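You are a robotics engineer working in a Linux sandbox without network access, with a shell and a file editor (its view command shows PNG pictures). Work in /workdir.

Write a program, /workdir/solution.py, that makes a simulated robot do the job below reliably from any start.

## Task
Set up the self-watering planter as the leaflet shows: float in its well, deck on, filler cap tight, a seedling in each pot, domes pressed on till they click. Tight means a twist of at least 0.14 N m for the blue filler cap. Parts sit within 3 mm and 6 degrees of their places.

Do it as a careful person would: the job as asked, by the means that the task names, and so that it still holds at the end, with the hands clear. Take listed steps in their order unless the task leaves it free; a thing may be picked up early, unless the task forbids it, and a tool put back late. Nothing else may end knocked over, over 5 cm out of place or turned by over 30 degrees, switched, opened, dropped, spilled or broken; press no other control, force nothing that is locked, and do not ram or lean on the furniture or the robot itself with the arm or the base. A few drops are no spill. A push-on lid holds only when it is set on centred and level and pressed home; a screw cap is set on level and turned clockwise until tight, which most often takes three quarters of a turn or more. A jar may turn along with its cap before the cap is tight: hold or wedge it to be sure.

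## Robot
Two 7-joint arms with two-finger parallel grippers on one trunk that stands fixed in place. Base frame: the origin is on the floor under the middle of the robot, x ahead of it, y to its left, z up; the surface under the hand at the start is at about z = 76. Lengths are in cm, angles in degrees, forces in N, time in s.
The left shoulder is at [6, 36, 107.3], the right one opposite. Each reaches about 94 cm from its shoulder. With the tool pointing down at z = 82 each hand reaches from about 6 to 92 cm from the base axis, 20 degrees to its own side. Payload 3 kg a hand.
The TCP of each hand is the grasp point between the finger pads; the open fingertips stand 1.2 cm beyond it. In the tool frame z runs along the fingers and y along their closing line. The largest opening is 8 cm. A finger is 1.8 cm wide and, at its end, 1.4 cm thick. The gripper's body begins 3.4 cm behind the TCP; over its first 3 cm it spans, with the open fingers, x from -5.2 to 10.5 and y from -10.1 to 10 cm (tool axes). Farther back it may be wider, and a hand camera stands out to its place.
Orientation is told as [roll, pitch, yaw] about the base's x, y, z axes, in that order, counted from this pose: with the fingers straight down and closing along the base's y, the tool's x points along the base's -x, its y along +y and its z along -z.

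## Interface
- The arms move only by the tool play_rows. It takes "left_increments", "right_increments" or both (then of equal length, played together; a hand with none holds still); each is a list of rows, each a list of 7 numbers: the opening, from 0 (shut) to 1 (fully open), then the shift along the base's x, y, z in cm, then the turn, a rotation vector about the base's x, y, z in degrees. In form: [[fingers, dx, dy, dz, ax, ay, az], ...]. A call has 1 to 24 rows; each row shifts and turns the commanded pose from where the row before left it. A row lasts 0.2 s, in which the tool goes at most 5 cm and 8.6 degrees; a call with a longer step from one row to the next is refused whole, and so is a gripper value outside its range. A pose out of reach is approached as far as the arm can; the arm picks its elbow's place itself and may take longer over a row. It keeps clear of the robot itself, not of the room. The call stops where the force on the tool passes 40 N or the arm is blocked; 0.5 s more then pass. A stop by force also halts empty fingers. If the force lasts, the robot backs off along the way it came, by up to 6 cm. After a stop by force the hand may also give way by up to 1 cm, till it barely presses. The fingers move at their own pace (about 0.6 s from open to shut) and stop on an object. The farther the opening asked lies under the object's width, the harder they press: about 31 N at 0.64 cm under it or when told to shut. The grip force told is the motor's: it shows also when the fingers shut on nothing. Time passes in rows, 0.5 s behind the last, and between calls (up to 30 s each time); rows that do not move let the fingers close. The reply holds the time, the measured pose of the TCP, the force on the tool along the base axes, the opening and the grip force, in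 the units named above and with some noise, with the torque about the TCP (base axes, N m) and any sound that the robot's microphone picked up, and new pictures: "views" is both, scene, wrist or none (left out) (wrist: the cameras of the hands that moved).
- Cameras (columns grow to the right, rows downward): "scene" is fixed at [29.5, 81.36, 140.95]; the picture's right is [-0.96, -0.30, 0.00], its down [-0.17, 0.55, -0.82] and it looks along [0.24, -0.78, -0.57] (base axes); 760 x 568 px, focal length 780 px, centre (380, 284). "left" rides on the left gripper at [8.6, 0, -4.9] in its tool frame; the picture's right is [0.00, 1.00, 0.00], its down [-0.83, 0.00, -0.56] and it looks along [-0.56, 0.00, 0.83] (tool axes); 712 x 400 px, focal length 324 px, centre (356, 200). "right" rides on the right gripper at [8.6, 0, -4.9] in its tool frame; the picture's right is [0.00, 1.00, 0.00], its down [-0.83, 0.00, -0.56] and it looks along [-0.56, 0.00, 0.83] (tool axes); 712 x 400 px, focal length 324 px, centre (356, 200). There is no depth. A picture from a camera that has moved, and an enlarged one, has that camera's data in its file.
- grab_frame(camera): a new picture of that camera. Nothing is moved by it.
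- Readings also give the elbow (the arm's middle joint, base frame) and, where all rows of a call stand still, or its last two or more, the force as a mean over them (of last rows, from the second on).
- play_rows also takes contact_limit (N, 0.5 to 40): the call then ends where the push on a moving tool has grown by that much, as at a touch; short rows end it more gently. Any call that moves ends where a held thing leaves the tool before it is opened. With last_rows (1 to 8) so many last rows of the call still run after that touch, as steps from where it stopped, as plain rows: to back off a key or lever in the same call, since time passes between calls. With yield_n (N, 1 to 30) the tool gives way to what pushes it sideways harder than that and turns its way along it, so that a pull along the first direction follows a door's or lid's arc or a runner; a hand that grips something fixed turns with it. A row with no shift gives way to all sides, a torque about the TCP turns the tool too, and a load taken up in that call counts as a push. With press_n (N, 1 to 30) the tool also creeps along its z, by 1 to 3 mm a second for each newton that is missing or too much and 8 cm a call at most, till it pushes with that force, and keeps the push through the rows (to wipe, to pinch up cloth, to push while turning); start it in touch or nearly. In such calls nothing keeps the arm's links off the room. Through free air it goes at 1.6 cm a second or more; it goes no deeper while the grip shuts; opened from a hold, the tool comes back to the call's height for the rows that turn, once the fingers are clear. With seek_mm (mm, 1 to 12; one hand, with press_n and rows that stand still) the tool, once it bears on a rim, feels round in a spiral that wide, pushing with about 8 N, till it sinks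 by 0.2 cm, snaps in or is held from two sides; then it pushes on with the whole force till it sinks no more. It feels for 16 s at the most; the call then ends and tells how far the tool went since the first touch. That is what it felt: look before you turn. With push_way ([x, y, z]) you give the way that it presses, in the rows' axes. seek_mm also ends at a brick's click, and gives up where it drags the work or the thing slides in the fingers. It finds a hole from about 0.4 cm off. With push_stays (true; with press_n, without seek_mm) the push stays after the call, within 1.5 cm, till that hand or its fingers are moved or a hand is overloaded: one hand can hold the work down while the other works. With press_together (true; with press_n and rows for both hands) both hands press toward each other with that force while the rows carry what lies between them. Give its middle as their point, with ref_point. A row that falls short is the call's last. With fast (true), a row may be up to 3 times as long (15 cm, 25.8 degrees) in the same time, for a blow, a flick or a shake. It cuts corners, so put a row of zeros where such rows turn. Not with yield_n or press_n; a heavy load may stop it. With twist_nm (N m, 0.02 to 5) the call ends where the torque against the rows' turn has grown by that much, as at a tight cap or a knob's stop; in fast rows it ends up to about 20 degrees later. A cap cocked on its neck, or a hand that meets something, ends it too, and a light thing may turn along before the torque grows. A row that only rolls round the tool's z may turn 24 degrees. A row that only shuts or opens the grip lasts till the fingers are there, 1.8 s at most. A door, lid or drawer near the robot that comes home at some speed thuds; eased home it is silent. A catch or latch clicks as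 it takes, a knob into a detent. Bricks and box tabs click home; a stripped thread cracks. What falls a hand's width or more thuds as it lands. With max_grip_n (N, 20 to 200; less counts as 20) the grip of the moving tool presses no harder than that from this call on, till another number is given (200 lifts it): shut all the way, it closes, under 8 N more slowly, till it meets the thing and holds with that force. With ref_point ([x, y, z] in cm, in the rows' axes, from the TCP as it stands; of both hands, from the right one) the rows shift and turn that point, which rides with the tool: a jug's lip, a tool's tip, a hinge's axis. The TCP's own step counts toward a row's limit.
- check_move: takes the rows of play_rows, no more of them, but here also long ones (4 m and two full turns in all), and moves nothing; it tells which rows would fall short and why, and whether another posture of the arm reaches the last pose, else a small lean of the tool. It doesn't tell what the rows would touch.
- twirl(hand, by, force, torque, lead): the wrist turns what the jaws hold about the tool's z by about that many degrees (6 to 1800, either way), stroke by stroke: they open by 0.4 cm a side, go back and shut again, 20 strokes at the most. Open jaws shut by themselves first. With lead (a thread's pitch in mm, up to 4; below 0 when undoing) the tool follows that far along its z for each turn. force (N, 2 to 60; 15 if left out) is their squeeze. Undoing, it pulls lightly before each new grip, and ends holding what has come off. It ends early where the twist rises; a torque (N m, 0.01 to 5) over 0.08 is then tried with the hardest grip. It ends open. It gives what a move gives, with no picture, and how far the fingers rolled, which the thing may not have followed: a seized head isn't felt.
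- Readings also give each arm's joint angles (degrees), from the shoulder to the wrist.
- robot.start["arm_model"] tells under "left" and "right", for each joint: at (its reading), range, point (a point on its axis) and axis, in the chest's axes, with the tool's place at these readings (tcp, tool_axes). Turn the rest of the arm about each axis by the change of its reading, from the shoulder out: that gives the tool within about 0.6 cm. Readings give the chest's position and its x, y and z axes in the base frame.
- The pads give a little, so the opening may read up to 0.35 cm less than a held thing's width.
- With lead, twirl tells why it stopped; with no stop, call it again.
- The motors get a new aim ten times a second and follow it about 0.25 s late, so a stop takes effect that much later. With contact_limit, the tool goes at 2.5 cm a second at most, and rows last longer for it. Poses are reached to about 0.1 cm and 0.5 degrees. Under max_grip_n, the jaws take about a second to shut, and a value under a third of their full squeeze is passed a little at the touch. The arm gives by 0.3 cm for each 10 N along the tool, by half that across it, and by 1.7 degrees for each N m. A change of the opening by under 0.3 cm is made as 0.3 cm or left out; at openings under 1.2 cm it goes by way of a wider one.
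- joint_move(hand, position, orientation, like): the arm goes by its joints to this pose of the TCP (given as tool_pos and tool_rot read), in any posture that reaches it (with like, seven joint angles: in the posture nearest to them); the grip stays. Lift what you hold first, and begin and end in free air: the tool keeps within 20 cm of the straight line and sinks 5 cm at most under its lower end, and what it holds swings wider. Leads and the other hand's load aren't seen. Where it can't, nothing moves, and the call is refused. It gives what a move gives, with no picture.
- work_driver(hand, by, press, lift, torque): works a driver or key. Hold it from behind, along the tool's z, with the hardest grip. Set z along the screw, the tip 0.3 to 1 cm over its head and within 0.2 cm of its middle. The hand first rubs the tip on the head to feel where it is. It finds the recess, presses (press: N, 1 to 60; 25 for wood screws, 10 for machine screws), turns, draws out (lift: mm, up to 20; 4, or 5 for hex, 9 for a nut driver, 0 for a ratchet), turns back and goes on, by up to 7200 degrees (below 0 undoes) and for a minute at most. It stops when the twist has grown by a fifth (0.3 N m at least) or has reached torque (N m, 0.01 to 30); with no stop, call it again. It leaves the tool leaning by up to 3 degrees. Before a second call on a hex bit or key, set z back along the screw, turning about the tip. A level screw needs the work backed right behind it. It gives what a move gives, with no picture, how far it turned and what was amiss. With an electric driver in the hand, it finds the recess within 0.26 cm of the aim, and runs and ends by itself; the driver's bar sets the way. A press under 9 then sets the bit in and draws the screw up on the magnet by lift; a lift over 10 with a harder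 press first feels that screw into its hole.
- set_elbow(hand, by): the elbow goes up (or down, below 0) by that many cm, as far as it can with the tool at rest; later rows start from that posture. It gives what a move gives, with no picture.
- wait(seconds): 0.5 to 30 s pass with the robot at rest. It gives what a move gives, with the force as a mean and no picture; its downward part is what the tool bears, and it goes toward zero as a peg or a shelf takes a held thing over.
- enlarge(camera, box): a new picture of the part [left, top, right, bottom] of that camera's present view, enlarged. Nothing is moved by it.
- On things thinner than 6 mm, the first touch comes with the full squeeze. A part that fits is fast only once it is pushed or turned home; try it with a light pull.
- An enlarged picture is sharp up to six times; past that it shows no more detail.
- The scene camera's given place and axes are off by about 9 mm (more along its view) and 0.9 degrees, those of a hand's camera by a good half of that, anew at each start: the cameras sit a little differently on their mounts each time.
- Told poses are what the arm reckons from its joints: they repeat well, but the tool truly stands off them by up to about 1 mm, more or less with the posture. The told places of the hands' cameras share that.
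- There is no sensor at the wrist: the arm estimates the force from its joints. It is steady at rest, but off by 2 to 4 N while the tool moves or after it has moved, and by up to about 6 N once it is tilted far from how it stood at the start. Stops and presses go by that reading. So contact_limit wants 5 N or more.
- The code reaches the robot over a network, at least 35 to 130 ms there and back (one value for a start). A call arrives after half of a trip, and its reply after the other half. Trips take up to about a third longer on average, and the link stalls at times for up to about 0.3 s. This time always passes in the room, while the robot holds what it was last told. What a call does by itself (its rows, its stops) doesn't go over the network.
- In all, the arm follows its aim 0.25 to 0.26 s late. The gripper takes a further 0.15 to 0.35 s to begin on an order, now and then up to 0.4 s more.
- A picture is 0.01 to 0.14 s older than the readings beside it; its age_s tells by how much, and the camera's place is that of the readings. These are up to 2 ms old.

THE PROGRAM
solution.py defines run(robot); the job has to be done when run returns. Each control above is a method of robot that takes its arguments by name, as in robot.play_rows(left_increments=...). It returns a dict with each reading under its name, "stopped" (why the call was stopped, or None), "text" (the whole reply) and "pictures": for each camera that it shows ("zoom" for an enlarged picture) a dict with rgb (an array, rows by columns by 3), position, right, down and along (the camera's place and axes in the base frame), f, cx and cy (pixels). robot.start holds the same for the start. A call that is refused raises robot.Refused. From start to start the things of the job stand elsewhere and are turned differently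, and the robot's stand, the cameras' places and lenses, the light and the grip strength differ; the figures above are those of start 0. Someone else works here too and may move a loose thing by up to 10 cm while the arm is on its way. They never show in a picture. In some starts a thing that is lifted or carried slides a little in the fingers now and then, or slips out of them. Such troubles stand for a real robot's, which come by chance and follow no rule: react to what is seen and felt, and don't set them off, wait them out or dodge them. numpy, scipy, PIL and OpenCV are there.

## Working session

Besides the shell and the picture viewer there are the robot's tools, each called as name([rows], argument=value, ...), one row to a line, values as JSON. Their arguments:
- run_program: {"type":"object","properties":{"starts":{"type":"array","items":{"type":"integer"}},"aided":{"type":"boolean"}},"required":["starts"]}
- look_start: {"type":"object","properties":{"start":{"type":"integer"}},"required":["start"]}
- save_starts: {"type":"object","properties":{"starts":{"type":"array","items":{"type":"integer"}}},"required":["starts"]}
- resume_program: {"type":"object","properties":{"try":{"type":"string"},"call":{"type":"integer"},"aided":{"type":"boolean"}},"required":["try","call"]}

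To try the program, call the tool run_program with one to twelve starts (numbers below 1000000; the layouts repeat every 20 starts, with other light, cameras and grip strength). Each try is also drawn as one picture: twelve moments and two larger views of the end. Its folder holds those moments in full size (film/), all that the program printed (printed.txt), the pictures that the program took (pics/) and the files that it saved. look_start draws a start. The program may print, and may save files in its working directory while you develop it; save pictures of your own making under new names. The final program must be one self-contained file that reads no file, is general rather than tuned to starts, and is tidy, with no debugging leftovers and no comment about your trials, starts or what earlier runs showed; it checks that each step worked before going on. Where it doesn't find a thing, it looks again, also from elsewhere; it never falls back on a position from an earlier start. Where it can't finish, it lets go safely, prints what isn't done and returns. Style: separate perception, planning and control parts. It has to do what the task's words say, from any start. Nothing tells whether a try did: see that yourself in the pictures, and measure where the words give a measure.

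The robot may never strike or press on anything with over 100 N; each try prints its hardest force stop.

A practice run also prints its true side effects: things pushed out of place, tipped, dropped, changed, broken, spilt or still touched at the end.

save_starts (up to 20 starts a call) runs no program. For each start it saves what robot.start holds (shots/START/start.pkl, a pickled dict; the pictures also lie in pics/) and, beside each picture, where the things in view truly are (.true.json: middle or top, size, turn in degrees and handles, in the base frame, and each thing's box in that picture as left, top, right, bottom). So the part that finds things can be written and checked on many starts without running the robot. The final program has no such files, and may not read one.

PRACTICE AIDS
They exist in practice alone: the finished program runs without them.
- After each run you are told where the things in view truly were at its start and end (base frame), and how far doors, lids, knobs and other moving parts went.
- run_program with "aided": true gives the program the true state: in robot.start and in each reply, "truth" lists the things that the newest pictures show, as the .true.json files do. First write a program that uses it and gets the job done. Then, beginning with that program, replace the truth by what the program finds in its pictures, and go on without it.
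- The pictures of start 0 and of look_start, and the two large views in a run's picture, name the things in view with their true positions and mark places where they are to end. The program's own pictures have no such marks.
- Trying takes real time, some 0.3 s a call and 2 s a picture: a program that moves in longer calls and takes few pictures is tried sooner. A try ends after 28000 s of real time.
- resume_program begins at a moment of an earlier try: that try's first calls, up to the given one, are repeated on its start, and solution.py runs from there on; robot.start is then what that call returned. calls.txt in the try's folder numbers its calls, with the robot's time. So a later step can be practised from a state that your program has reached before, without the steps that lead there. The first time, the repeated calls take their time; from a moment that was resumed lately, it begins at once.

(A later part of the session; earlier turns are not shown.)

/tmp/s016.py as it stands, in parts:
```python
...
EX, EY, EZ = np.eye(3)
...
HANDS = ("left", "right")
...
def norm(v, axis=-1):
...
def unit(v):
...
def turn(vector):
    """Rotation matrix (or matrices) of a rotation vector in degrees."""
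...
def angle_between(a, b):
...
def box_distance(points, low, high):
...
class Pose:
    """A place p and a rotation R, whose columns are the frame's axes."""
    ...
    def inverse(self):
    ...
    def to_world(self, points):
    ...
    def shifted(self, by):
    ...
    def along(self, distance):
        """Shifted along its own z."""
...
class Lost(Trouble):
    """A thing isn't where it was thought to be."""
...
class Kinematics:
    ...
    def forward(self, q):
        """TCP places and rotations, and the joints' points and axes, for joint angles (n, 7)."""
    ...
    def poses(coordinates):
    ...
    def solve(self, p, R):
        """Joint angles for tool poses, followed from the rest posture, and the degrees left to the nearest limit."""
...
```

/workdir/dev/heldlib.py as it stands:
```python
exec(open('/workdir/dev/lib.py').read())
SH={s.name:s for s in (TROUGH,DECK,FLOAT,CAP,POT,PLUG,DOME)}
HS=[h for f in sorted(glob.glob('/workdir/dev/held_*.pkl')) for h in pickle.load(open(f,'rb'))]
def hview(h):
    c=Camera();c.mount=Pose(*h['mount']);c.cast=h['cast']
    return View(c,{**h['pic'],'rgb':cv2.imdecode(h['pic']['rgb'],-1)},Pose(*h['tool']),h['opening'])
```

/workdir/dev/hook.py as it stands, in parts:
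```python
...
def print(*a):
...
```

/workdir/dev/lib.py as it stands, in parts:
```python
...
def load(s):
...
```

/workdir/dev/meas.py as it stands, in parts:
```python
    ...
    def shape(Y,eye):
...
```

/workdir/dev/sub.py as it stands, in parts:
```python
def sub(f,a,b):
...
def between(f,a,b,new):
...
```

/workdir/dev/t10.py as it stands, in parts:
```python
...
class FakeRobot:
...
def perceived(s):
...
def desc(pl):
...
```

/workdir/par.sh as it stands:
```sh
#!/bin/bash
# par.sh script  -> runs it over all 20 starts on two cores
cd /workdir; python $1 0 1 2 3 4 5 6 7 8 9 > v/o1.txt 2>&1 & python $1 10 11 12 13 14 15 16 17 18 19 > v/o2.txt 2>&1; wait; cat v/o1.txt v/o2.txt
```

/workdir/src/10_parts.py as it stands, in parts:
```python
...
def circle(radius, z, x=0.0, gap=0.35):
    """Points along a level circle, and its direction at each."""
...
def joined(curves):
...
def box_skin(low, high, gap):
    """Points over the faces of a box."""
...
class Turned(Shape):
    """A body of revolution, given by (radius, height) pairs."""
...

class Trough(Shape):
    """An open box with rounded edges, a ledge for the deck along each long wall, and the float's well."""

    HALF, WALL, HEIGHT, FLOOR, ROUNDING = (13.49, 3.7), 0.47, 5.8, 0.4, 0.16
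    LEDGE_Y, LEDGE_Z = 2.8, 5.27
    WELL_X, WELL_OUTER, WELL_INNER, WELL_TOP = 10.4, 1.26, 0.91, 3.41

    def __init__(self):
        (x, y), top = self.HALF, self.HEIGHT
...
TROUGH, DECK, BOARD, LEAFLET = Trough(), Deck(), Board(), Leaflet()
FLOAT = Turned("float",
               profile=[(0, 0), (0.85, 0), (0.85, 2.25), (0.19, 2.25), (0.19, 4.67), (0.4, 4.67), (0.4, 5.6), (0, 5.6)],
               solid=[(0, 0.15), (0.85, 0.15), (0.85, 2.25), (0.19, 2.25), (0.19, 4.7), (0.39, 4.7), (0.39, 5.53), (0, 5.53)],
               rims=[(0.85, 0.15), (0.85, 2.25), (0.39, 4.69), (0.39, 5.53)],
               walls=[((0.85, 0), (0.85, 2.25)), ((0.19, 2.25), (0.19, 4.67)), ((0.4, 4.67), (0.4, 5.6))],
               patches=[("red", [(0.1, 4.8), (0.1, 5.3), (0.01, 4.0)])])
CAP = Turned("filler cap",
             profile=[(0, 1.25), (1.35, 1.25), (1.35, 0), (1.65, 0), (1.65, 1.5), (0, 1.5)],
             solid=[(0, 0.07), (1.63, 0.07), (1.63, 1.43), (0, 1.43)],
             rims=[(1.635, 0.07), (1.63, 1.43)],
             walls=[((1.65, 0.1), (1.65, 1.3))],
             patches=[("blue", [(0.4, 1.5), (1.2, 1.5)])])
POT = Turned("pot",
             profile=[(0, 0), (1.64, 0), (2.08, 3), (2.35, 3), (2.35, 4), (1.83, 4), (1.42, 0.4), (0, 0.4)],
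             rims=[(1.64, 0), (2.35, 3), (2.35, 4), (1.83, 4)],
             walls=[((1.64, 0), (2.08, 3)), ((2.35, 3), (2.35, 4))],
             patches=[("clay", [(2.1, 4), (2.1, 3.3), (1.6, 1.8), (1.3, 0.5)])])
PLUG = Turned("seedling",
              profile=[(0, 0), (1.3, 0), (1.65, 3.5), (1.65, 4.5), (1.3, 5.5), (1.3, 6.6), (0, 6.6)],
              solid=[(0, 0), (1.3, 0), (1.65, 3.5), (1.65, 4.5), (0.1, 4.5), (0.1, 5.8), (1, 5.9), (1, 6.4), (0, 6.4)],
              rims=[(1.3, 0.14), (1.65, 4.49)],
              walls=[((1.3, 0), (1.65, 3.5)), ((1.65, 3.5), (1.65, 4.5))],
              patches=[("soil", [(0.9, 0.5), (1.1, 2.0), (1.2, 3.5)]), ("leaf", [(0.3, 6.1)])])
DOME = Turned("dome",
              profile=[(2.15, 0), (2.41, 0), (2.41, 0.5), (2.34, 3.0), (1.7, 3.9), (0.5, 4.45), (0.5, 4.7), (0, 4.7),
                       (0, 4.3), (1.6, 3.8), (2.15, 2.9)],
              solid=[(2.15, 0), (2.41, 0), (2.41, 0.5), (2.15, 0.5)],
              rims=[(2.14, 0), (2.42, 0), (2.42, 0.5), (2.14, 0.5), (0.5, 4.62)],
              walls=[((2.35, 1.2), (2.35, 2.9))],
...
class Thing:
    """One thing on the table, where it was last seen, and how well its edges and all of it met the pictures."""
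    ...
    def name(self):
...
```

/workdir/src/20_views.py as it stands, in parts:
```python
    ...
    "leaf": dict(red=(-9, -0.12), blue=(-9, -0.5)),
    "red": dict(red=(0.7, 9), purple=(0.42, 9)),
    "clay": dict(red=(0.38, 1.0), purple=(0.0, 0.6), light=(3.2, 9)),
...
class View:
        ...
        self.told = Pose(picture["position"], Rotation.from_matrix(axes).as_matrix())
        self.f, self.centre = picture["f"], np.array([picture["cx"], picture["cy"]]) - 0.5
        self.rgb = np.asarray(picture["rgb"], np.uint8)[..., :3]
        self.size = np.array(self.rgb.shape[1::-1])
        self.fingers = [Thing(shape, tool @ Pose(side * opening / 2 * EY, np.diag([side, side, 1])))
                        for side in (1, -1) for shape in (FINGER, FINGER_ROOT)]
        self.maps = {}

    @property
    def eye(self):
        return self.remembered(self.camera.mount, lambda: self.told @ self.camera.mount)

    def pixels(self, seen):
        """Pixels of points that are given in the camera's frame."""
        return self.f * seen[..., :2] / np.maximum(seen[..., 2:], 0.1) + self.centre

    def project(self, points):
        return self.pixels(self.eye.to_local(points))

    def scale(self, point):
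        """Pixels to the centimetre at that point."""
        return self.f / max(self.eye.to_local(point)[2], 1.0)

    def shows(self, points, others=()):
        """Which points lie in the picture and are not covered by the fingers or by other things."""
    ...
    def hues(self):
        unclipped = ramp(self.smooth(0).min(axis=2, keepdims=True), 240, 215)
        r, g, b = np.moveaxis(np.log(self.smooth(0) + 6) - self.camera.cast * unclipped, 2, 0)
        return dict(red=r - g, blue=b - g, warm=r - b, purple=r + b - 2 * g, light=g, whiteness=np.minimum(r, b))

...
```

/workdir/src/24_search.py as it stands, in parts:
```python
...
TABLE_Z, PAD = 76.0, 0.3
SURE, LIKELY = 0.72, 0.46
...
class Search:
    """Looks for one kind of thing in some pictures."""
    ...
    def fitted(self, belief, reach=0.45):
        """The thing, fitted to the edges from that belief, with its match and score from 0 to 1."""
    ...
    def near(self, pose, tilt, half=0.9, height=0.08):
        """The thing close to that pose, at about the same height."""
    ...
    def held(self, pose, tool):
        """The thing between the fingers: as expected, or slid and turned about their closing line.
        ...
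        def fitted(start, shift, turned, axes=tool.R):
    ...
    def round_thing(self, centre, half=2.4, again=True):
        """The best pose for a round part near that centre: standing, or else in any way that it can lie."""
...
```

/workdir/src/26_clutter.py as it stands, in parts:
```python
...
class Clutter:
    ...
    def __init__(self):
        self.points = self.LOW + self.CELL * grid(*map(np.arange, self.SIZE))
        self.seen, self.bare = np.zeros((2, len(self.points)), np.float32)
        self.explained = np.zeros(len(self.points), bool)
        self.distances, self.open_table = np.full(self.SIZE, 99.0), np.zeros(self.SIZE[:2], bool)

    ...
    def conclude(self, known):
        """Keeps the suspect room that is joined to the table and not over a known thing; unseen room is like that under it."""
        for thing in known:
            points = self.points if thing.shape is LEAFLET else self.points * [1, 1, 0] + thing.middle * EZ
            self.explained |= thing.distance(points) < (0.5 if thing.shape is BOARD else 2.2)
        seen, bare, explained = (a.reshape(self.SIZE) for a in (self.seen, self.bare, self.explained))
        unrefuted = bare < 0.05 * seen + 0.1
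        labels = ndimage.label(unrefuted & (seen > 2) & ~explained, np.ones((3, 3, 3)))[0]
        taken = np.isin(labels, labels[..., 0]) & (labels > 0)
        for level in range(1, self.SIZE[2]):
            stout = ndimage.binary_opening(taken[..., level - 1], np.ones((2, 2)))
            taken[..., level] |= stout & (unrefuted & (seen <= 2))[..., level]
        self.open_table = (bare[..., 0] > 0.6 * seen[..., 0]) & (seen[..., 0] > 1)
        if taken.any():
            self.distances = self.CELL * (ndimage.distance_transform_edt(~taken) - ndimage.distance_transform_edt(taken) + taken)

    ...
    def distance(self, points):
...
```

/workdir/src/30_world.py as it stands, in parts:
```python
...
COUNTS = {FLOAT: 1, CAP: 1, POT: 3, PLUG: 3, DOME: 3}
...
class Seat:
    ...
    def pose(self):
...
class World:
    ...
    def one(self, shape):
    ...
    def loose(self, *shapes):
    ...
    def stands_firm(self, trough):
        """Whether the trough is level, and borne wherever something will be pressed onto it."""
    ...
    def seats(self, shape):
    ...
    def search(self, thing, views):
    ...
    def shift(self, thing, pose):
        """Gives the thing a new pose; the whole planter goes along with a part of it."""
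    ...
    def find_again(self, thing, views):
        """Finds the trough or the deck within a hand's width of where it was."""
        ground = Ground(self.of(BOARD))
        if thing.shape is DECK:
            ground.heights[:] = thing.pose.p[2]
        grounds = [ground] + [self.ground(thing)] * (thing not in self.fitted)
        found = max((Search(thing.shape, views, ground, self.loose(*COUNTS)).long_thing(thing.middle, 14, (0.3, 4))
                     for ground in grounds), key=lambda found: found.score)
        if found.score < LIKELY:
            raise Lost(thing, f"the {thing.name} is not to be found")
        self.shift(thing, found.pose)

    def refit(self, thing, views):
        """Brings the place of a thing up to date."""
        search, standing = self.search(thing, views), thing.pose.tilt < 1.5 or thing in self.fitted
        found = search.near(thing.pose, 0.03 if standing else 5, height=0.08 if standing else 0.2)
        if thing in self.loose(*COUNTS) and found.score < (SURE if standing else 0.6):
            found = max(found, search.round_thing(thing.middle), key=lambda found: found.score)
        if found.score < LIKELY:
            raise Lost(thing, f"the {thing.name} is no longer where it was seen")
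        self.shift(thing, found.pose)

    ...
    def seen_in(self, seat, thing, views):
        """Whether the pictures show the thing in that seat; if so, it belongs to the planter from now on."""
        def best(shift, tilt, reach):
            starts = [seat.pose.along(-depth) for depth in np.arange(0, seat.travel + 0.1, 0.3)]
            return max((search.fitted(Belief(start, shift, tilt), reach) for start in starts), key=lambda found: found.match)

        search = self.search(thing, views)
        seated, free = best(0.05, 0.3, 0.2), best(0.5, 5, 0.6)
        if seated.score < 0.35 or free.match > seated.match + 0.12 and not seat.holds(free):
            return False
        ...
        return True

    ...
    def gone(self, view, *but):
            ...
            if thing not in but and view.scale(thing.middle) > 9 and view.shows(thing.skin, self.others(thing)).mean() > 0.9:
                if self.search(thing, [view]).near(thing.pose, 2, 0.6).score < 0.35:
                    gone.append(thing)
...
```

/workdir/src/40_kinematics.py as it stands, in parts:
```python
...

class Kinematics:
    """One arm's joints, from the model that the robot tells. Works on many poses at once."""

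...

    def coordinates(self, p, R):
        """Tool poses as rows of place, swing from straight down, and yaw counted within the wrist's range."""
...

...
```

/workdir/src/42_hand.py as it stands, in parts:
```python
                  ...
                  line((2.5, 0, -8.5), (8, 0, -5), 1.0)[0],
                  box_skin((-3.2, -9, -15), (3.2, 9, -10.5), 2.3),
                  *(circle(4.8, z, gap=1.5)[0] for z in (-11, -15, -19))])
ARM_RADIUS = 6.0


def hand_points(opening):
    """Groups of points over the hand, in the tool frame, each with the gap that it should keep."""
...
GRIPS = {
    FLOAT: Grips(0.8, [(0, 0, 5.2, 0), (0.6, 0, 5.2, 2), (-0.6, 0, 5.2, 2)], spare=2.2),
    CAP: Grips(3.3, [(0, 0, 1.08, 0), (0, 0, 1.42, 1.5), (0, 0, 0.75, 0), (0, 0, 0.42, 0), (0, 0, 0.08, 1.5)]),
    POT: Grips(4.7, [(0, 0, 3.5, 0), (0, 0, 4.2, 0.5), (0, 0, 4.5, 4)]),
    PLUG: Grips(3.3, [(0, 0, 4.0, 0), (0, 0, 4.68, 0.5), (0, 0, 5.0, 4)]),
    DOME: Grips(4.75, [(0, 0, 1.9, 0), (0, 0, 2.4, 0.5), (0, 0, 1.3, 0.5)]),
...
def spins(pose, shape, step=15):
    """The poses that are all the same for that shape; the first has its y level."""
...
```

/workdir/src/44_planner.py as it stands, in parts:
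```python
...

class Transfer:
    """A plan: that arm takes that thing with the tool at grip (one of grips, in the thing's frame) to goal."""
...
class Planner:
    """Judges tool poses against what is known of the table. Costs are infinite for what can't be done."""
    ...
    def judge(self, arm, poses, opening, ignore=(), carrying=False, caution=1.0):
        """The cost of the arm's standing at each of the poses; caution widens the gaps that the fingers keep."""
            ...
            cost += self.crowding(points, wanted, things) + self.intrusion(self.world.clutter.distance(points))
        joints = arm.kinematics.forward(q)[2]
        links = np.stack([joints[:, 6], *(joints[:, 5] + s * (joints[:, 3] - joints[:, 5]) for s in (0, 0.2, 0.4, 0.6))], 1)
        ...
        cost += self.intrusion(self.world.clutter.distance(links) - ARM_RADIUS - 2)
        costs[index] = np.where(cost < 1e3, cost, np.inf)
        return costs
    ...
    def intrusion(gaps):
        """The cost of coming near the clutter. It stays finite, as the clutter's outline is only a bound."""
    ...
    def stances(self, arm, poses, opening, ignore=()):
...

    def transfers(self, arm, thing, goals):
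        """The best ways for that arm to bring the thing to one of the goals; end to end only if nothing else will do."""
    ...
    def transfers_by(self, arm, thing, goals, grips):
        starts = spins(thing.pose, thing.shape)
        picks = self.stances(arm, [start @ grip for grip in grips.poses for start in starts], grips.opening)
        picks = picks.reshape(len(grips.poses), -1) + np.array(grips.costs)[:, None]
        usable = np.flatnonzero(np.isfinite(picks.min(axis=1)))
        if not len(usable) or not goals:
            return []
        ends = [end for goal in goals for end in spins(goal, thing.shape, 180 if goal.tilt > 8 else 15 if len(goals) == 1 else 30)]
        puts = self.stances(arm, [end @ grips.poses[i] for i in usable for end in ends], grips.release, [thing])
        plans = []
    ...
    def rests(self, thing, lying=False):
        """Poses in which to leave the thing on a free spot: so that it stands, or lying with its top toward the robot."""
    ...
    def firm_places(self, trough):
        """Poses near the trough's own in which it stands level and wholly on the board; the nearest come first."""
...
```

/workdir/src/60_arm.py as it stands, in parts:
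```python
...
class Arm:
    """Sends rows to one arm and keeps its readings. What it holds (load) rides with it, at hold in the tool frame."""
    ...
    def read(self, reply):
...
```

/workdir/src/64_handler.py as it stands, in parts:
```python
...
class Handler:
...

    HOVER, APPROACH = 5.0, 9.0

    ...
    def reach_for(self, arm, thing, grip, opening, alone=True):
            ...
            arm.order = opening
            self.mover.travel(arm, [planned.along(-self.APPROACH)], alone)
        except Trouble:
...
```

```bash
cd /workdir && cat dev/sub.py; cat > /tmp/e1.py <<'E'
exec(open('/workdir/dev/sub.py').read())
sub('40','''    def coordinates(self, p, R):''','''    def balls(self, q):
        """The centres of the balls that fill the wrist and the forearm, for joint angles (n, 7)."""
        p, R, points, axes = self.forward(q)
        wrist = p[:, None] + WRIST_BALLS[:, :1] * R[:, None, :, 2]
        forearm = points[:, 5:6] + self.side * (FOREARM_BALLS[:, :1] * axes[:, 4:5] - FOREARM_BALLS[:, 1:2] * axes[:, 5:6])
        return np.concatenate([wrist, forearm], axis=1)

    def coordinates(self, p, R):''')
sub('40','''class Kinematics:
''','''# Balls on the tool's axis (z, radius), and in the bent forearm (back from the wrist, inward, radius).
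WRIST_BALLS = np.array([(-12, 4.8), (-16, 4.8), (-20, 4.8), (-25, 4.8)])
FOREARM_BALLS = np.array([(0, -1, 5.5), (0, 7, 5.2), (7, 9, 4.2), (13, 8, 4.5), (19, 4.5, 5.5), (26, 0, 6), (33, 0, 6.5)])
BALL_RADII = np.r_[WRIST_BALLS[:, -1], FOREARM_BALLS[:, -1]]


class Kinematics:
''')
sub('42','''                  box_skin((-3.2, -9, -15), (3.2, 9, -10.5), 2.3),
                  *(circle(4.8, z, gap=1.5)[0] for z in (-11, -15, -19))])
ARM_RADIUS = 6.0
''','''                  box_skin((-3.2, -9, -15), (3.2, 9, -10.5), 2.3)])
''')
between('44','''        joints = arm.kinematics.forward(q)[2]''','''        costs[index] = np.where(cost < 1e3''','''        balls = arm.kinematics.balls(q)
        gaps = np.min([balls[..., 2] - TABLE_Z, *(thing.distance(balls) for thing in things)], axis=0) - BALL_RADII
        cost += np.where(gaps.min(axis=1) < 1.0, 1e3, 2 * (4 - gaps.min(axis=1)).clip(0))
        cost += self.intrusion(self.world.clutter.distance(balls) - BALL_RADII - 1)
''')
E
python /tmp/e1.py; sed -n 50,58p src/44_planner.py; cat > dev/t28.py <<'E'
exec(open('/workdir/dev/lib.py').read())
s,log=pickle.load(open('/workdir/runs/019_start2/log.pkl','rb'));k=Kinematics('right',s);r=log[465][2]
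q=np.array([r['right_joint angles']]);p,R,_,_=k.forward(q);q2=k.solve(p,R)[0];print(q,q2,p)
tr=Thing(TROUGH,Pose([66.2,0,77.1],turn(-90*EZ)));cap=Thing(CAP,Pose([66.2,-10.4,83.35]));dk=Thing(DECK,Pose([66.2,0,82.4],turn(-90*EZ)))
for a in (q,q2):
    B=k.balls(a)[0];print(np.min([t.distance(B) for t in (tr,cap,dk)],0)-BALL_RADII, B[:,2]-77.1-BALL_RADII)
# how far the real forearm lies from the reckoned one, in all logged low poses
for run in ('019_start2','019_start14','019_start16'):
    s,log=pickle.load(open(f'/workdir/runs/{run}/log.pkl','rb'))
    for h in HANDS:
        k=Kinematics(h,s);q=np.array([r[h+'_joint angles'] for n,a,r in log if n=='play_rows' and h+'_increments' in a and isinstance(r,dict) and r[h+'_tool_pos'][2]<88])
        p,R,_,_=k.forward(q);d=k.balls(q)-k.balls(k.solve(p,R)[0]);print(run,h,np.percentile(norm(d),[50,95],axis=0)[:,4:].round(1).tolist(),d[...,2].min(0)[4:].round(1))
E
python dev/t28.py
```

```text
def sub(f,a,b):
    import glob
    f=glob.glob('/workdir/src/'+f+'*')[0] if not f.startswith('/') else f
    s=open(f).read();assert s.count(a)>=1,(f,a);open(f,'w').write(s.replace(a,b,1))
def between(f,a,b,new):
    import glob
    f=glob.glob('/workdir/src/'+f+'*')[0] if not f.startswith('/') else f
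    s=open(f).read();i=s.index(a);j=s.index(b,i) if b else len(s);open(f,'w').write(s[:i]+new+s[j:])
        groups = [(points, min(wanted * caution, 1.5)) for points, wanted in hand_points(opening)]
        if carrying and arm.load:
            groups.append((arm.hold.to_world(arm.load.shape.skin), 1.0))
        cost = (20 - room).clip(0) / 8
        for points, wanted in groups:
            points = np.float32(points @ R.transpose(0, 2, 1) + p[:, None])
            cost += self.crowding(points, wanted, things) + self.intrusion(self.world.clutter.distance(points))
        balls = arm.kinematics.balls(q)
        gaps = np.min([balls[..., 2] - TABLE_Z, *(thing.distance(balls) for thing in things)], axis=0) - BALL_RADII
[[  -3.    75.9   34.    58.8  -75.9   19.8 -133.3]] [[   8.19   70.42   13.13   61.82  -47.95   10.56 -142.32]] [[87.03 -7.9  80.2 ]]
[ 6.71  4.67  6.04  9.83  3.8  -1.1   3.76  8.16 11.65 16.56 21.44] [ 7.4  10.43 13.46 17.25  9.82  6.32 10.31 13.85 17.88 23.44 26.88]
[ 6.71  4.67  6.04  9.83  2.69 -1.24  3.59  7.59 11.89 17.73 21.79] [ 7.4  10.43 13.46 17.25  9.14  6.25 11.01 15.01 19.31 25.15 29.21]
019_start2 left [[2.8, 3.5, 5.6, 6.9, 7.9, 8.8, 10.4], [5.7, 7.2, 8.3, 9.2, 10.3, 13.6, 16.3]] [-2.7 -1.2 -1.4 -2.1 -3.4 -5.1 -5.7]
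019_start2 right [[2.1, 2.7, 4.4, 5.5, 6.1, 6.7, 8.2], [6.3, 8.0, 12.4, 15.1, 17.1, 19.8, 23.5]] [ -2.1  -2.7  -5.5  -7.7  -9.6 -11.9 -14.5]
019_start14 left [[0.5, 0.6, 1.0, 1.2, 1.2, 1.4, 1.6], [5.8, 7.4, 9.0, 10.8, 12.2, 14.4, 17.0]] [-2.2 -1.2 -1.6 -2.4 -3.5 -4.8 -5.5]
019_start14 right [[1.6, 2.1, 3.4, 4.1, 5.1, 6.3, 7.4], [4.4, 5.6, 8.5, 10.4, 12.0, 15.5, 19.1]] [-2.  -0.6 -1.6 -3.1 -4.5 -6.8 -8.2]
019_start16 left [[0.9, 1.2, 1.7, 2.1, 2.4, 2.8, 3.2], [2.3, 2.9, 4.5, 5.5, 6.4, 7.5, 8.9]] [-2.9 -1.4 -2.  -3.1 -4.6 -6.5 -7.5]
019_start16 right [[0.9, 1.1, 1.7, 2.0, 2.3, 2.8, 3.3], [2.1, 2.7, 4.2, 5.2, 6.0, 6.9, 8.3]] [-0.4 -0.5 -0.7 -1.3 -2.  -2.7 -3.4]
```

```bash
cd /workdir && cat > /tmp/e2.py <<'E'
exec(open('/workdir/dev/sub.py').read())
# clutter: overhangs
between('26','''        """Keeps the suspect room''','''        for thing in known:''','''        """Keeps the suspect room that is joined to the table and not over a known thing, and the unseen room above it."""
''')
between('26','''        for level in range(1, self.SIZE[2]):''','''        self.open_table''','''        stout = ndimage.binary_opening(taken, np.ones((2, 2, 1)))
        taken |= np.logical_or.accumulate(stout, axis=2) & unrefuted & (seen <= 2)
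''')
# approach
sub('44','''    def transfers(self, arm, thing, goals):''','''    def approaches(self, arm, poses, opening):
        """The cost of the worst pose on the straight way in to each of the poses."""
        backs = np.linspace(0, APPROACH, 4)[1:]
        return self.judge(arm, [pose.along(-back) for back in backs for pose in poses], opening).reshape(len(backs), -1).max(axis=0)

    def transfers(self, arm, thing, goals):''')
between('44','''        starts = spins(thing.pose, thing.shape)''','''        usable =''','''        starts = spins(thing.pose, thing.shape)
        tools = [start @ grip for grip in grips.poses for start in starts]
        picks = self.stances(arm, tools, grips.opening)
        close = np.flatnonzero(np.isfinite(picks))
        if len(close):
            picks[close] = (picks[close] + self.approaches(arm, [tools[i] for i in close], grips.opening)) * 0.6
        picks = picks.reshape(len(grips.poses), -1) + np.array(grips.costs)[:, None]
''')
sub('44','''class Transfer:''','''APPROACH = 9.0


class Transfer:''')
sub('64','HOVER, APPROACH = 5.0, 9.0','HOVER = 5.0')
import re
f='/workdir/src/64_handler.py';s=open(f).read().replace('self.APPROACH','APPROACH');open(f,'w').write(s)
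E
python /tmp/e2.py; cat > dev/t21.py <<'E'
"true clearance of planned picks"
import re
__name__='x';exec(open('/workdir/dev/t10.py').read().split("if sys.argv[0].endswith('t10")[0])
def cyl(p,c,r,z0,z1):
    d=np.c_[np.hypot(p[:,0]-c[0],p[:,1]-c[1])-r,np.maximum(z0-p[:,2],p[:,2]-z1)];return norm(d.clip(0))+d.max(1).clip(max=0)
def true(p,b):
    p=p-[b[0],b[1],0]
    return dict(bottle=np.minimum(cyl(p,(25.5,-21),4.1,76,91),cyl(p,(25.5,-21),2,76,95.5)),base=box_distance(p,(20.6,-14,76),(40,-2,78.3)),head=box_distance(p,(20.6,-12,111.5),(36,-4,117.5)),tube=cyl(p,(26.5,-8),.5,95,112),
      pot=cyl(p,(.5,-46.5),4.5,76,85),handle=norm(p[:,None]-np.linspace([.5,-41,82.2],[.5,-33.2,83.7],12)).min(1)-.8,mill=np.min([box_distance(p,(15.6,-51.5,76),(32,-36.5,77.6)),cyl(p,(22.5,-44),4.2,76,93),cyl(p,(22.5,-44),6.2,93,99.5)],0))
def clear(arm,p,op,b):
    pts=np.vstack([p.to_world(x) for x,_ in hand_points(op)]);q=arm.kinematics.solve(p.p[None],p.R[None])[0];B=arm.kinematics.balls(q)[0]
    return min([(v.min(),k) for k,v in true(pts,b).items()]+[((v-BALL_RADII).min(),k+'W') for k,v in true(B,b).items()])
if sys.argv[0].endswith('t21.py'):
 for s in map(int,sys.argv[1:]):
    W=perceived(s);r=FakeRobot(s);arms=[Arm(r,h) for h in HANDS];P=Planner(W);b=W.one(BOARD).middle;tr=W.one(TROUGH);out=[];t0=time.time()
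    if not W.stands_firm(tr): tr.pose=P.firm_places(tr)[0]
    W.fitted=[tr]
    for sh,n in((FLOAT,1),(DECK,1),(CAP,1),(POT,3),(PLUG,3),(DOME,3)):
      for i in range(n):
        goal=W.seats(sh)[i].pose;t=W.loose(sh)[0]
        if sh in (FLOAT,CAP,DOME,DECK):
          pl=[p for t in W.loose(sh) for a in arms for p in P.transfers(a,t,[goal])]
          if not pl and sh.round: pl=[p for t in W.loose(sh) for a in arms for p in P.transfers(a,t,P.rests(t)) or P.transfers(a,t,P.rests(t,True))];out.append('ASIDE')
          if pl:
            p=min(pl,key=lambda p:p.cost);t=p.thing;g=t.pose@p.grip;c=min(clear(p.arm,g.along(-d),GRIPS[sh].opening,b) for d in (0,3,6,9))
            if c[0]<2 or re.search("l[3-9][0-9]>",desc(pl)): out.append(f'{sh.name[:2]} {desc(pl)} {c[1]} {c[0]:.1f}')
          else: out.append(sh.name+'NONE%.0f'%t.pose.tilt)
        t.pose=goal;W.fitted.append(t)
    print(s,*out,'%.0fs'%(time.time()-t0),sep=' | ',flush=True)
E
timeout 570 ./par.sh dev/t21.py
```

```text
0 | fl l38[y-165 l40>y-255 l40] bottle 2.3 | fi r33[y150 l40>y225 l40] handle 0.6 | 11s
1 | fl l36[y-165 l50>y0 l50] base 4.9 | 8s
2 | do r24[y210 l30>y165 l30] base 1.8 | 6s
3 | fl r24[y165 l40>y-105 l40] base 6.6 | 7s
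4 | fl r9[y90 l20>y180 l20] handle 2.0 | ASIDE | do r17[y165 l40>y210 l40] base 4.0 | do r24[y0 l20>y-45 l20] handle 0.3 | 9s
5 | fl r25[y0 l30>y90 l30] bottle 6.4 | 11s
6 | fl l13[y0 l30>y-90 l30] base 7.6 | fi r54[y15 l10>y15 l10] bottle 1.4 | do r9[y146 l10>y190 l30] handle 1.5 | 10s
7 | do l18[y-180 l30>y-225 l30] bottle 3.0 | 9s
8 | 9s
9 | fl r18[y165 l40>y75 l40] bottle 3.0 | 9s
10 | 6s
11 | fi r31[y45 l20>y30 l20] bottle -0.4 | 7s
12 | fl r16[y120 l40>y30 l40] handle -0.4 | do r29[y150 l50>y105 l50] handle 0.9 | 6s
13 | do r7[y105 l30>y60 l30] handle 3.4 | do r19[y-90 l0>y-45 l0] bottle 1.8 | 8s
14 | fl l10[y-0 l30>y-75 l30] handle 4.1 | do r23[y150 l40>y195 l40] handle 1.2 | 9s
15 | fl r12[y15 l30>y105 l30] bottle 4.4 | do r8[y75 l30>y30 l30] handle 3.6 | ASIDE | do l18[y-1 l30>y-133 l151] handle 17.5 | 9s
16 | fl r13[y120 l30>y30 l30] handle 0.0 | ASIDE | 9s
17 | fl r35[y60 l30>y150 l30] base 2.3 | do r13[y90 l20>y45 l20] handle -0.1 | 8s
18 | 6s
19 | fi r22[y180 l30>y120 l30] bottle 3.9 | 6s
```

```bash
cd /workdir && cat > /tmp/e3.py <<'E'
exec(open('/workdir/dev/sub.py').read())
between('10','CAP = Turned("filler cap",','POT = Turned','''CAP = Cap("filler cap",
          profile=[(0, 1.25), (1.35, 1.25), (1.35, 0), (1.65, 0), (1.65, 1.5), (0, 1.5)],
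          solid=[(0, 0.03), (1.6, 0.03), (1.6, 1.3), (1.45, 1.48), (0, 1.48)],
          rims=[(1.62, 0.02)],
          walls=[((1.65, 0.1), (1.65, 1.2))],
          patches=[("blue", [(0.4, 1.5), (1.2, 1.5)])])
''')
sub('10','''class Trough(Shape):''','''class Cap(Turned):
    """Its top edge is rounded and shows where the sight line grazes it; on the near side, the knurl's end shows."""

    def curves(self, eye):
        core, along = circle(1.42, 1.3, gap=0.25)
        out, normal = np.cross(along, EZ), unit(np.cross(eye - core, along))
        normal *= np.sign(np.sum(normal * (out + EZ), axis=1, keepdims=True))
        near_side = np.sum((eye - core) * out, axis=1, keepdims=True) > 0.2
        return joined([super().curves(eye), (core + np.where(near_side, 0.19 * out - 0.09 * EZ, 0.2 * normal), along)])


class Trough(Shape):''')
sub('10','''    @property
    def middle(self):
        return self.pose.to_world(self.shape.middle)
''','''    @property
    def certainty(self):
        """For a thing that was expected here: good edges will do, as shadow and glare upset colours."""
        return max(self.score, self.match - 0.08)

    @property
    def middle(self):
        return self.pose.to_world(self.shape.middle)
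''')
sub('20','"red": dict(red=(0.7, 9), purple=(0.42, 9)),','"red": dict(red=(0.36, 9), crimson=(0.3, 9)),')
sub('20','''        return dict(red=r - g, blue=b - g, warm=r - b, purple=r + b - 2 * g, light=g, whiteness=np.minimum(r, b))''','''        return dict(red=r - g, blue=b - g, warm=r - b, purple=r + b - 2 * g, crimson=r + 1.5 * b - 2.5 * g,
                    light=g, whiteness=np.minimum(r, b))''')
between('30','''        if thing in self.loose(*COUNTS) and found.score < (SURE''','''        self.shift(thing, found.pose)

    def refit_planter''','''        if thing in self.loose(*COUNTS) and found.match < (0.68 if standing else 0.6):
            other = search.round_thing(thing.middle)
            if other.match > found.match + 0.08 and other.score > found.score:
                found = other
        if found.certainty < LIKELY or angle_between(found.pose.axis, thing.pose.axis) > 25:
            raise Lost(thing, f"the {thing.name} is no longer as it was seen")
''')
sub('30','if seated.score < 0.35 or','if seated.certainty < 0.35 or')
sub('30','.near(thing.pose, 2, 0.6).score < 0.35','.near(thing.pose, 2, 0.6).certainty < 0.35')
E
python /tmp/e3.py; cat > dev/t29.py <<'E'
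"in-hand fit: unmoved, and under made-up slides"
exec(open('/workdir/dev/heldlib.py').read())
rng=np.random.default_rng(0);res={}
for h in HS[int(sys.argv[1])::2]:
    sh=SH[h['name']];P=Pose(*h['pose']);T=Pose(*h['tool']);tr=np.array(h['truth']['centre'])
    if sh is TROUGH or norm(P.to_world(sh.middle)-tr)>.25 or abs(P.tilt-h['truth']['tilt'])>2.5: continue
    v=hview(h);S=Search(sh,[v],None);f=S.held(P,T)
    row=[f.match,norm((P.to_world(sh.middle)-tr)[:2]),norm((f.middle-tr)[:2]),norm(f.pose.p-P.p),angle_between(f.pose.axis,P.axis)]
    if row[3]>.25 or row[4]>1.5: print('moved',h['run'],h['call'],sh.name,np.round(row,2))
    for shift,ang in((.4,0),(.3,8),(.7,18)):
        piv=T.along(PAD);Q=(piv@Pose(R=turn(rng.choice([-1,1])*ang*EY))@piv.inverse()@P).shifted(shift*unit(EZ+.5*rng.normal()*T.R[:,0]))
        g=S.held(Q,T);row+=[norm((g.pose.p-P.p)[:2]),abs(g.pose.p-P.p)[2],angle_between(g.pose.axis,P.axis)]
    res.setdefault(sh.name,[]).append(row)
pickle.dump(res,open(f'/workdir/v/r{sys.argv[1]}.pkl','wb'))
E
cat > dev/t29.sh <<'E'
cd /workdir; python dev/t29.py 0 & python dev/t29.py 1; wait; python - <<'F'
import pickle,numpy as np
np.set_printoptions(precision=2,suppress=True,linewidth=170)
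a,b=(pickle.load(open(f'v/r{i}.pkl','rb')) for i in (0,1))
print('match errBefore errAfter moved turned | (xy z ang) x3')
for k in a: r=np.array(a[k]+b.get(k,[]));print('%-10s'%k,len(r),np.median(r,0),'\n              ',np.percentile(r,85,axis=0))
F
E
time bash dev/t29.sh
```

```text
moved 019_start14 385 seedling [ 0.44  0.05  0.47  1.99 27.56]
moved 019_start16 595 dome [0.69 0.06 0.28 0.67 1.87]
match errBefore errAfter moved turned | (xy z ang) x3
float      10 [0.63 0.05 0.05 0.03 0.01 0.14 0.2  3.76 0.24 0.19 8.   0.25 0.28 6.63] 
               [ 0.66  0.11  0.09  0.05  0.03  0.24  0.29  7.64  0.46  0.26  8.02  0.33  0.5  11.14]
filler cap 10 [ 0.64  0.06  0.07  0.03  0.05  0.16  0.14  0.04  0.24  0.22  7.96  0.32  0.38 25.33] 
               [ 0.67  0.13  0.13  0.06  0.06  0.34  0.31  9.04  0.43  0.33  9.4   0.56  0.8  44.32]
pot        33 [0.74 0.06 0.06 0.03 0.05 0.05 0.09 0.07 0.06 0.09 0.37 0.07 0.25 2.43] 
               [0.77 0.1  0.09 0.06 0.07 0.24 0.34 2.3  0.15 0.32 2.85 0.13 0.36 2.96]
seedling   32 [0.69 0.07 0.08 0.05 0.05 0.07 0.18 0.05 0.1  0.13 0.89 0.13 0.13 0.99] 
               [ 0.72  0.1   0.12  0.07  0.06  0.24  0.39  0.08  0.46  0.28  8.    1.01  0.78 14.05]
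dome       44 [0.69 0.06 0.06 0.03 0.03 0.11 0.23 0.03 0.25 0.22 3.58 0.37 0.44 2.95] 
               [ 0.73  0.11  0.1   0.05  0.04  0.26  0.42  3.41  0.39  0.38  8.01  0.7   0.73 17.99]
deck       11 [0.79 0.07 0.07 0.07 0.04 0.07 0.06 0.05 0.06 0.04 0.11 0.06 0.04 0.2 ] 
               [0.81 0.13 0.09 0.09 0.08 0.11 0.1  0.12 0.09 0.07 0.23 0.14 0.06 2.55]
real	0m18.644s
user	0m35.637s
sys	0m1.278s
```

```bash
cd /workdir && grep -h "seen_in" runs/01[79]_*/trace.txt | sed 's/filler cap/cap/' | python -c "
import sys,re,numpy as np,collections
M=collections.defaultdict(list)
for l in sys.stdin:
    m=re.search(r'seen_in (\w+) (\w+) (\[.*\])',l);a=eval(m[3]);M[m[1],m[2]].append((a[0][0],a[0][1],a[1][1],np.hypot(*a[1][2][:2]),a[1][3]))
for k,v in sorted(M.items()): v=np.array(v);print(k,len(v),'score',np.percentile(v[:,0],[0,10,50,100]).round(2),'match',np.percentile(v[:,1],[0,10,50,100]).round(2),'free-seated',np.percentile(v[:,2]-v[:,1],[50,90,100]).round(2),'off',np.percentile(v[:,3],[50,90,100]).round(2))
"; grep -h -B3 -A12 "deck does not sit" runs/019_start16/trace.txt | cut -c1-230; grep -h "seek_mm" runs/01[79]_*/trace.txt | sed "s/'push_way.*first touch//" | cut -c1-120; grep -h "lowered" runs/01[79]_*/trace.txt | awk '{print $5}' | sort -n | uniq -c | tr '\n' ' '
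```

```text
('cap', 'False') 5 score [0.26 0.27 0.3  0.35] match [0.19 0.2  0.23 0.27] free-seated [0.23 0.4  0.48] off [0.37 0.47 0.53]
('cap', 'True') 19 score [0.36 0.71 0.73 0.76] match [0.28 0.67 0.7  0.73] free-seated [0.01 0.05 0.07] off [0.09 0.19 0.54]
('deck', 'False') 1 score [0.39 0.39 0.39 0.39] match [0.34 0.34 0.34 0.34] free-seated [0.41 0.41 0.41] off [0.48 0.48 0.48]
('deck', 'True') 10 score [0.75 0.78 0.81 0.83] match [0.75 0.79 0.84 0.85] free-seated [0.   0.01 0.01] off [0.03 0.07 0.07]
('dome', 'True') 25 score [0.41 0.53 0.73 0.8 ] match [0.5  0.63 0.73 0.79] free-seated [0.01 0.05 0.18] off [0.09 0.2  0.5 ]
('float', 'False') 1 score [0. 0. 0. 0.] match [0. 0. 0. 0.] free-seated [0. 0. 0.] off [0. 0. 0.]
('float', 'True') 10 score [0.43 0.49 0.57 0.63] match [0.43 0.48 0.52 0.57] free-seated [0.02 0.08 0.1 ] off [0.28 0.51 0.55]
('pot', 'False') 3 score [0.11 0.11 0.11 0.13] match [0.13 0.13 0.13 0.16] free-seated [0.08 0.13 0.14] off [0.5  0.51 0.52]
('pot', 'True') 27 score [0.75 0.76 0.79 0.81] match [0.75 0.76 0.8  0.83] free-seated [0.   0.02 0.04] off [0.11 0.18 0.24]
('seedling', 'False') 2 score [0.06 0.06 0.07 0.08] match [0.09 0.09 0.11 0.13] free-seated [0.17 0.28 0.31] off [0.31 0.31 0.31]
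('seedling', 'True') 27 score [0.47 0.48 0.52 0.56] match [0.45 0.46 0.51 0.56] free-seated [0.02 0.07 0.1 ] off [0.31 0.61 0.68]
  233 152   lowered left -0.13 off [-0.22  0.64 -0.13] F [1.5 1.7 8.5] op 2.11 dq 26
  238 156   planter ['0.77', '0.63']  err[-0.08 -0.39 -0.02] tilt 0.1/0 yaw-0.5
  238 156   seen_in deck False [(0.39, 0.34, [-0.06, -0.03, 0.04], 0.6), (0.74, 0.75, [-0.48, -0.06, -0.02], 2.4)]
  238 156 !! To put the deck on: the deck does not sit as it should.
  256 169   found again deck s0.77 m0.74 n30 [65.87  5.12 83.42] -93  err[-0.03  0.02  0.02] tilt 1.7/0 yaw-0.3
  256 169 take left deck cost 2.8 [65.8  4.3 82.9] y-3 l[-0. -2.] -> [65.9  4.6 82.4] tilt 2>0
  263 173   refit deck 1 s0.74 m0.74 n2 [65.87  5.12 83.4 ] t3  err[-0.03  0.02  0.  ] tilt 3.1/0 yaw-0.4
  268 176   refit deck 1 s0.78 m0.82 n2 [65.85  5.08 83.43] t0  err[-0.05 -0.02  0.03] tilt 0.3/0 yaw-0.3
  268 176   refit deck 2 s0.81 m0.81 n2 [65.86  5.09 83.42] t0  err[-0.04 -0.01  0.02] tilt 0.3/0 yaw-0.3
  280 186   held deck m0.73 slid [-0.   -0.07 -0.04] [0.04 0.04 0.3 ]  err[-0.05  0.05 -0.  ] tilt 0.3/0 yaw0.0
  280 187   planter ['0.80', '0.86']  err[-0.07  0.02 -0.01] tilt 0.0/0 yaw-0.5
  280 187   base trough ['0.86'] [65.93  5.01 79.99]  err[-0.07  0.01 -0.01] tilt 0.0/0 yaw-0.5
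  287 191   lowered left 0.02 off [-0.02  0.01  0.02] F [-1.   0.5  2.3] op 2.11 dq 21
  291 194   planter ['0.84', '0.84']  err[-0.03 -0.   -0.01] tilt 0.0/0 yaw-0.4
  291 194   seen_in deck True [(0.81, 0.83, [0.03, 0.02, -0.01], 0.2), (0.8, 0.82, [0.05, 0.04, -0.01], 0.2)]
  291 194 == screw the filler cap tight
  223 141    play_rows {'press_n': 8, 'seek_mm': 3, : [-0.38, -0.43, 0.05] / stopped in row 6 (right hand): it sank and 
  231 136    play_rows {'press_n': 8, 'seek_mm': 3, : [0.02, -0.15, -0.11] / stopped in row 6 (right hand): it sank and 
  211 135    play_rows {'press_n': 8, 'seek_mm': 3, : [-0.04, 0.11, -0.52] / stopped in row 6 (right hand): it sank and 
  268 165    play_rows {'press_n': 8, 'seek_mm': 3, : [-0.31, 0.0, -0.58] / stopped in row 6 (right hand): it sank and b
  223 150    play_rows {'press_n': 8, 'seek_mm': 3, : [-0.12, -0.11, -0.48] / stopped in row 6 (right hand): it sank and
  282 179    play_rows {'press_n': 8, 'seek_mm': 3, : [-0.1, -0.4, 0.0] / stopped in row 6 (right hand): it sank and bea
  194 121    play_rows {'press_n': 8, 'seek_mm': 3, : [0.05, -0.08, -0.32] / stopped in row 6 (right hand): it sank and 
  248 149    play_rows {'press_n': 8, 'seek_mm': 3, : [-0.39, -0.29, -0.04] [61.02, -20.96, 85.59] [1.3, -4.1, 8.2]
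  233 152    play_rows {'press_n': 8, 'seek_mm': 3, : [-0.34, 0.66, -0.57] [65.87, 4.27, 83.57] [1.5, 1.7, 8.5]
  214 150    play_rows {'press_n': 8, 'seek_mm': 3, : [-0.03, -0.21, -0.09] / stopped in row 6 (right hand): it sank and
  233 162    play_rows {'press_n': 8, 'seek_mm': 3, : [0.27, 0.09, -1.34] / stopped in row 6 (right hand): it sank and b
      1 -0.38       1 -0.13       2 -0.11       1 -0.09       1 -0.07       3 -0.06       4 -0.05       2 -0.04       7 -0.03       9 -0.02      10 -0.01       2 -0.00       4 0.00      12 0.01      15 0.02      13 0.03      15 0.04       9 0.05      11 0.06       7 0.07       4 0.08       4 0.09       3 0.10       2 0.11       2 0.12       1 0.27       1 0.88 
```

```bash
cd /workdir && awk '($2>=120 && $2<=153)' runs/019_start16/trace.txt | cut -c1-260; for r in 017_start8 017_start15 019_start14 019_start1 017_start0; do echo $r; grep -B6 -A2 seek_mm runs/$r/trace.txt | sed "s/'push_way.*first touch//" | grep -v planter| cut -c1-170; done
```

```text
  177 123   lowered left 0.06 off [-0.08 -0.    0.06] F [-2.2  1.   0.7] op 0.7 dq 20
  181 126   planter ['0.84', '0.84']  err[ 0.04 -0.04 -0.01] tilt 0.1/0 yaw-0.4
  181 126   seen_in float True [(0.61, 0.55, [0.03, -0.01, -0.0], 0.1), (0.63, 0.57, [0.28, 0.42, -0.62], 2.9)]
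  181 126 == put the deck on
  181 126 take left deck cost 7.8 [77.3  4.3 79.6] y0 l[ 0. -0.] -> [66.1  4.4 82.4] tilt 0>0
  189 132   refit deck 1 s0.79 m0.80 n2 [77.31  5.02 79.33] t0  err[0.01 0.02 0.03] tilt 0.1/0 yaw-0.0
  194 135   refit deck 1 s0.81 m0.85 n2 [77.26  5.05 79.34] t0  err[-0.04  0.05  0.04] tilt 0.1/0 yaw0.0
  194 135   refit deck 2 s0.84 m0.85 n2 [77.29  5.04 79.33] t0  err[-0.01  0.04  0.03] tilt 0.1/0 yaw-0.0
  207 145   held deck m0.78 slid [ 0.04  0.06 -0.  ] [ 0.04 -0.01  0.1 ]  err[-0.07 -0.03  0.03] tilt 0.1/0 yaw-0.3
  207 146   planter ['0.87', '0.87']  err[-0.01  0.02 -0.01] tilt 0.1/0 yaw-0.3
  207 146   base trough ['0.86'] [66.1   4.41 79.99]  err[-0.    0.01 -0.01] tilt 0.1/0 yaw-0.3
  214 150    play_rows {'contact_limit': 6.0} stopped in row 13 (left hand): the force on the tool changed by as much as was asked [66.19, 3.63, 84.14] [-0.1, 0.4, 0.1]
  233 152    play_rows {'press_n': 8, 'seek_mm': 3, 'push_way': [0.0012680641104335002, -0.0009841056383287884, -0.999998711773923]} the left tool went since the first touch: [-0.34, 0.66, -0.57] [65.87, 4.27, 83.57] [1.5, 1.7, 8.5]
  233 152   lowered left -0.13 off [-0.22  0.64 -0.13] F [1.5 1.7 8.5] op 2.11 dq 26
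017_start8
017_start15
  197 119   refit filler cap 1 s0.74 m0.70 n2 [ 80.3  -23.5   76.75] t0  err[-0.   -0.    0.05] tilt 0.0/0
  197 119   refit filler cap 2 s0.82 m0.79 n2 [ 80.31 -23.51  76.75] t0  err[ 0.01 -0.01  0.05] tilt 0.0/0
  213 129   held filler cap m0.60 slid [ 0.08 -0.01 -0.1 ] [-0.   -0.04  0.  ]  err[-0.07 -0.03  0.06] tilt 0.2/0
  213 130   base deck ['0.83'] [ 61.32 -10.01  83.46]  err[ 0.02 -0.01  0.06] tilt 0.0/0 yaw0.1
  222 134    play_rows {'contact_limit': 6.0} stopped in row 10 (right hand): the force on the tool changed by as much as was asked [61.4, -20.48, 86.05] [0.1, -1.5, 0.1]
  231 136    play_rows {'press_n': 8, 'seek_mm': 3, : [0.02, -0.15, -0.11] / stopped in row 6 (right hand): it sank and bears again, or is held from two sides; the comman
  233 137   lowered left 0.06 off [-0.02 -0.05  0.06] F [-1.  -2.4 -0.9] op 3.2 dq 12
019_start14
  249 161   refit filler cap 1 s0.77 m0.74 n2 [ 56.57 -24.18  77.78] t0  err[-0.03  0.02 -0.02] tilt 0.0/0
  249 161   refit filler cap 2 s0.84 m0.81 n2 [ 56.57 -24.16  77.76] t0  err[-0.03  0.04 -0.04] tilt 0.0/0
  267 172   held filler cap m0.56 slid [0. 0. 0.] [-0.   -0.03  0.  ]  err[ 0.04  0.01 -0.05] tilt 0.3/0
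  267 173   base deck ['0.77'] [50.63 -5.57 83.41]  err[-0.07  0.03  0.01] tilt 0.1/0 yaw-0.4
  274 177    play_rows {'contact_limit': 6.0} stopped in row 11 (right hand): the force on the tool changed by as much as was asked [49.77, 4.83, 86.08] [-0.4, -0.3, -1.2
  282 179    play_rows {'press_n': 8, 'seek_mm': 3, : [-0.1, -0.4, 0.0] / stopped in row 6 (right hand): it sank and bears again, or is held from two sides; the commanded
  283 180   lowered left -0.09 off [-0.02 -0.4  -0.09] F [-1.  -0.6  0.7] op 3.19 dq 21
019_start1
  194 133   refit filler cap 1 s0.74 m0.70 n2 [ 53.35 -36.29  77.9 ] t0  err[-0.05  0.11  0.1 ] tilt 0.0/0
  194 133   refit filler cap 2 s0.83 m0.80 n2 [ 53.35 -36.29  77.91] t0  err[-0.05  0.11  0.11] tilt 0.0/0
  207 143   held filler cap m0.57 slid [ 0.01 -0.01  0.01] [-0.01 -0.05  0.  ]  err[-0.14  0.01  0.08] tilt 0.1/0
  207 144   base deck ['0.79'] [51.27 -9.91 83.48]  err[-0.03 -0.01  0.08] tilt 0.1/0 yaw0.2
  214 148    play_rows {'contact_limit': 6.0} stopped in row 10 (right hand): the force on the tool changed by as much as was asked [51.26, -20.29, 86.25] [-0.2, -1.2, -0
  223 150    play_rows {'press_n': 8, 'seek_mm': 3, : [-0.12, -0.11, -0.48] / stopped in row 6 (right hand): it sank and bears again, or is held from two sides; the comma
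  225 151   lowered left -0.11 off [-0.02 -0.17 -0.11] F [ 0.6 -0.7 -0.8] op 3.19 dq 21
017_start0
  190 124   refit filler cap 1 s0.75 m0.72 n2 [ 70.73 -23.03  76.7 ] t0  err[0.03 0.07 0.  ] tilt 0.0/0
  190 124   refit filler cap 2 s0.84 m0.82 n2 [ 70.72 -23.04  76.7 ] t0  err[0.02 0.06 0.  ] tilt 0.0/0
  206 134   held filler cap m0.60 slid [ 0.17  0.02 -0.09] [ 0.   -0.02 -0.  ]  err[-0.15 -0.07  0.05] tilt 0.4/1
  206 135   base deck ['0.81'] [51.3   5.03 83.48]  err[0.   0.03 0.08] tilt 0.3/0 yaw0.1
  214 139    play_rows {'contact_limit': 6.0} stopped in row 10 (right hand): the force on the tool changed by as much as was asked [51.49, -5.31, 86.14] [-0.8, 0.4, -0.7
  223 141    play_rows {'press_n': 8, 'seek_mm': 3, : [-0.38, -0.43, 0.05] / stopped in row 6 (right hand): it sank and bears again, or is held from two sides; the comman
  225 142   lowered left 0.02 off [-0.44 -0.46  0.02] F [ 0.   0.  -0.9] op 3.17 dq 33
```

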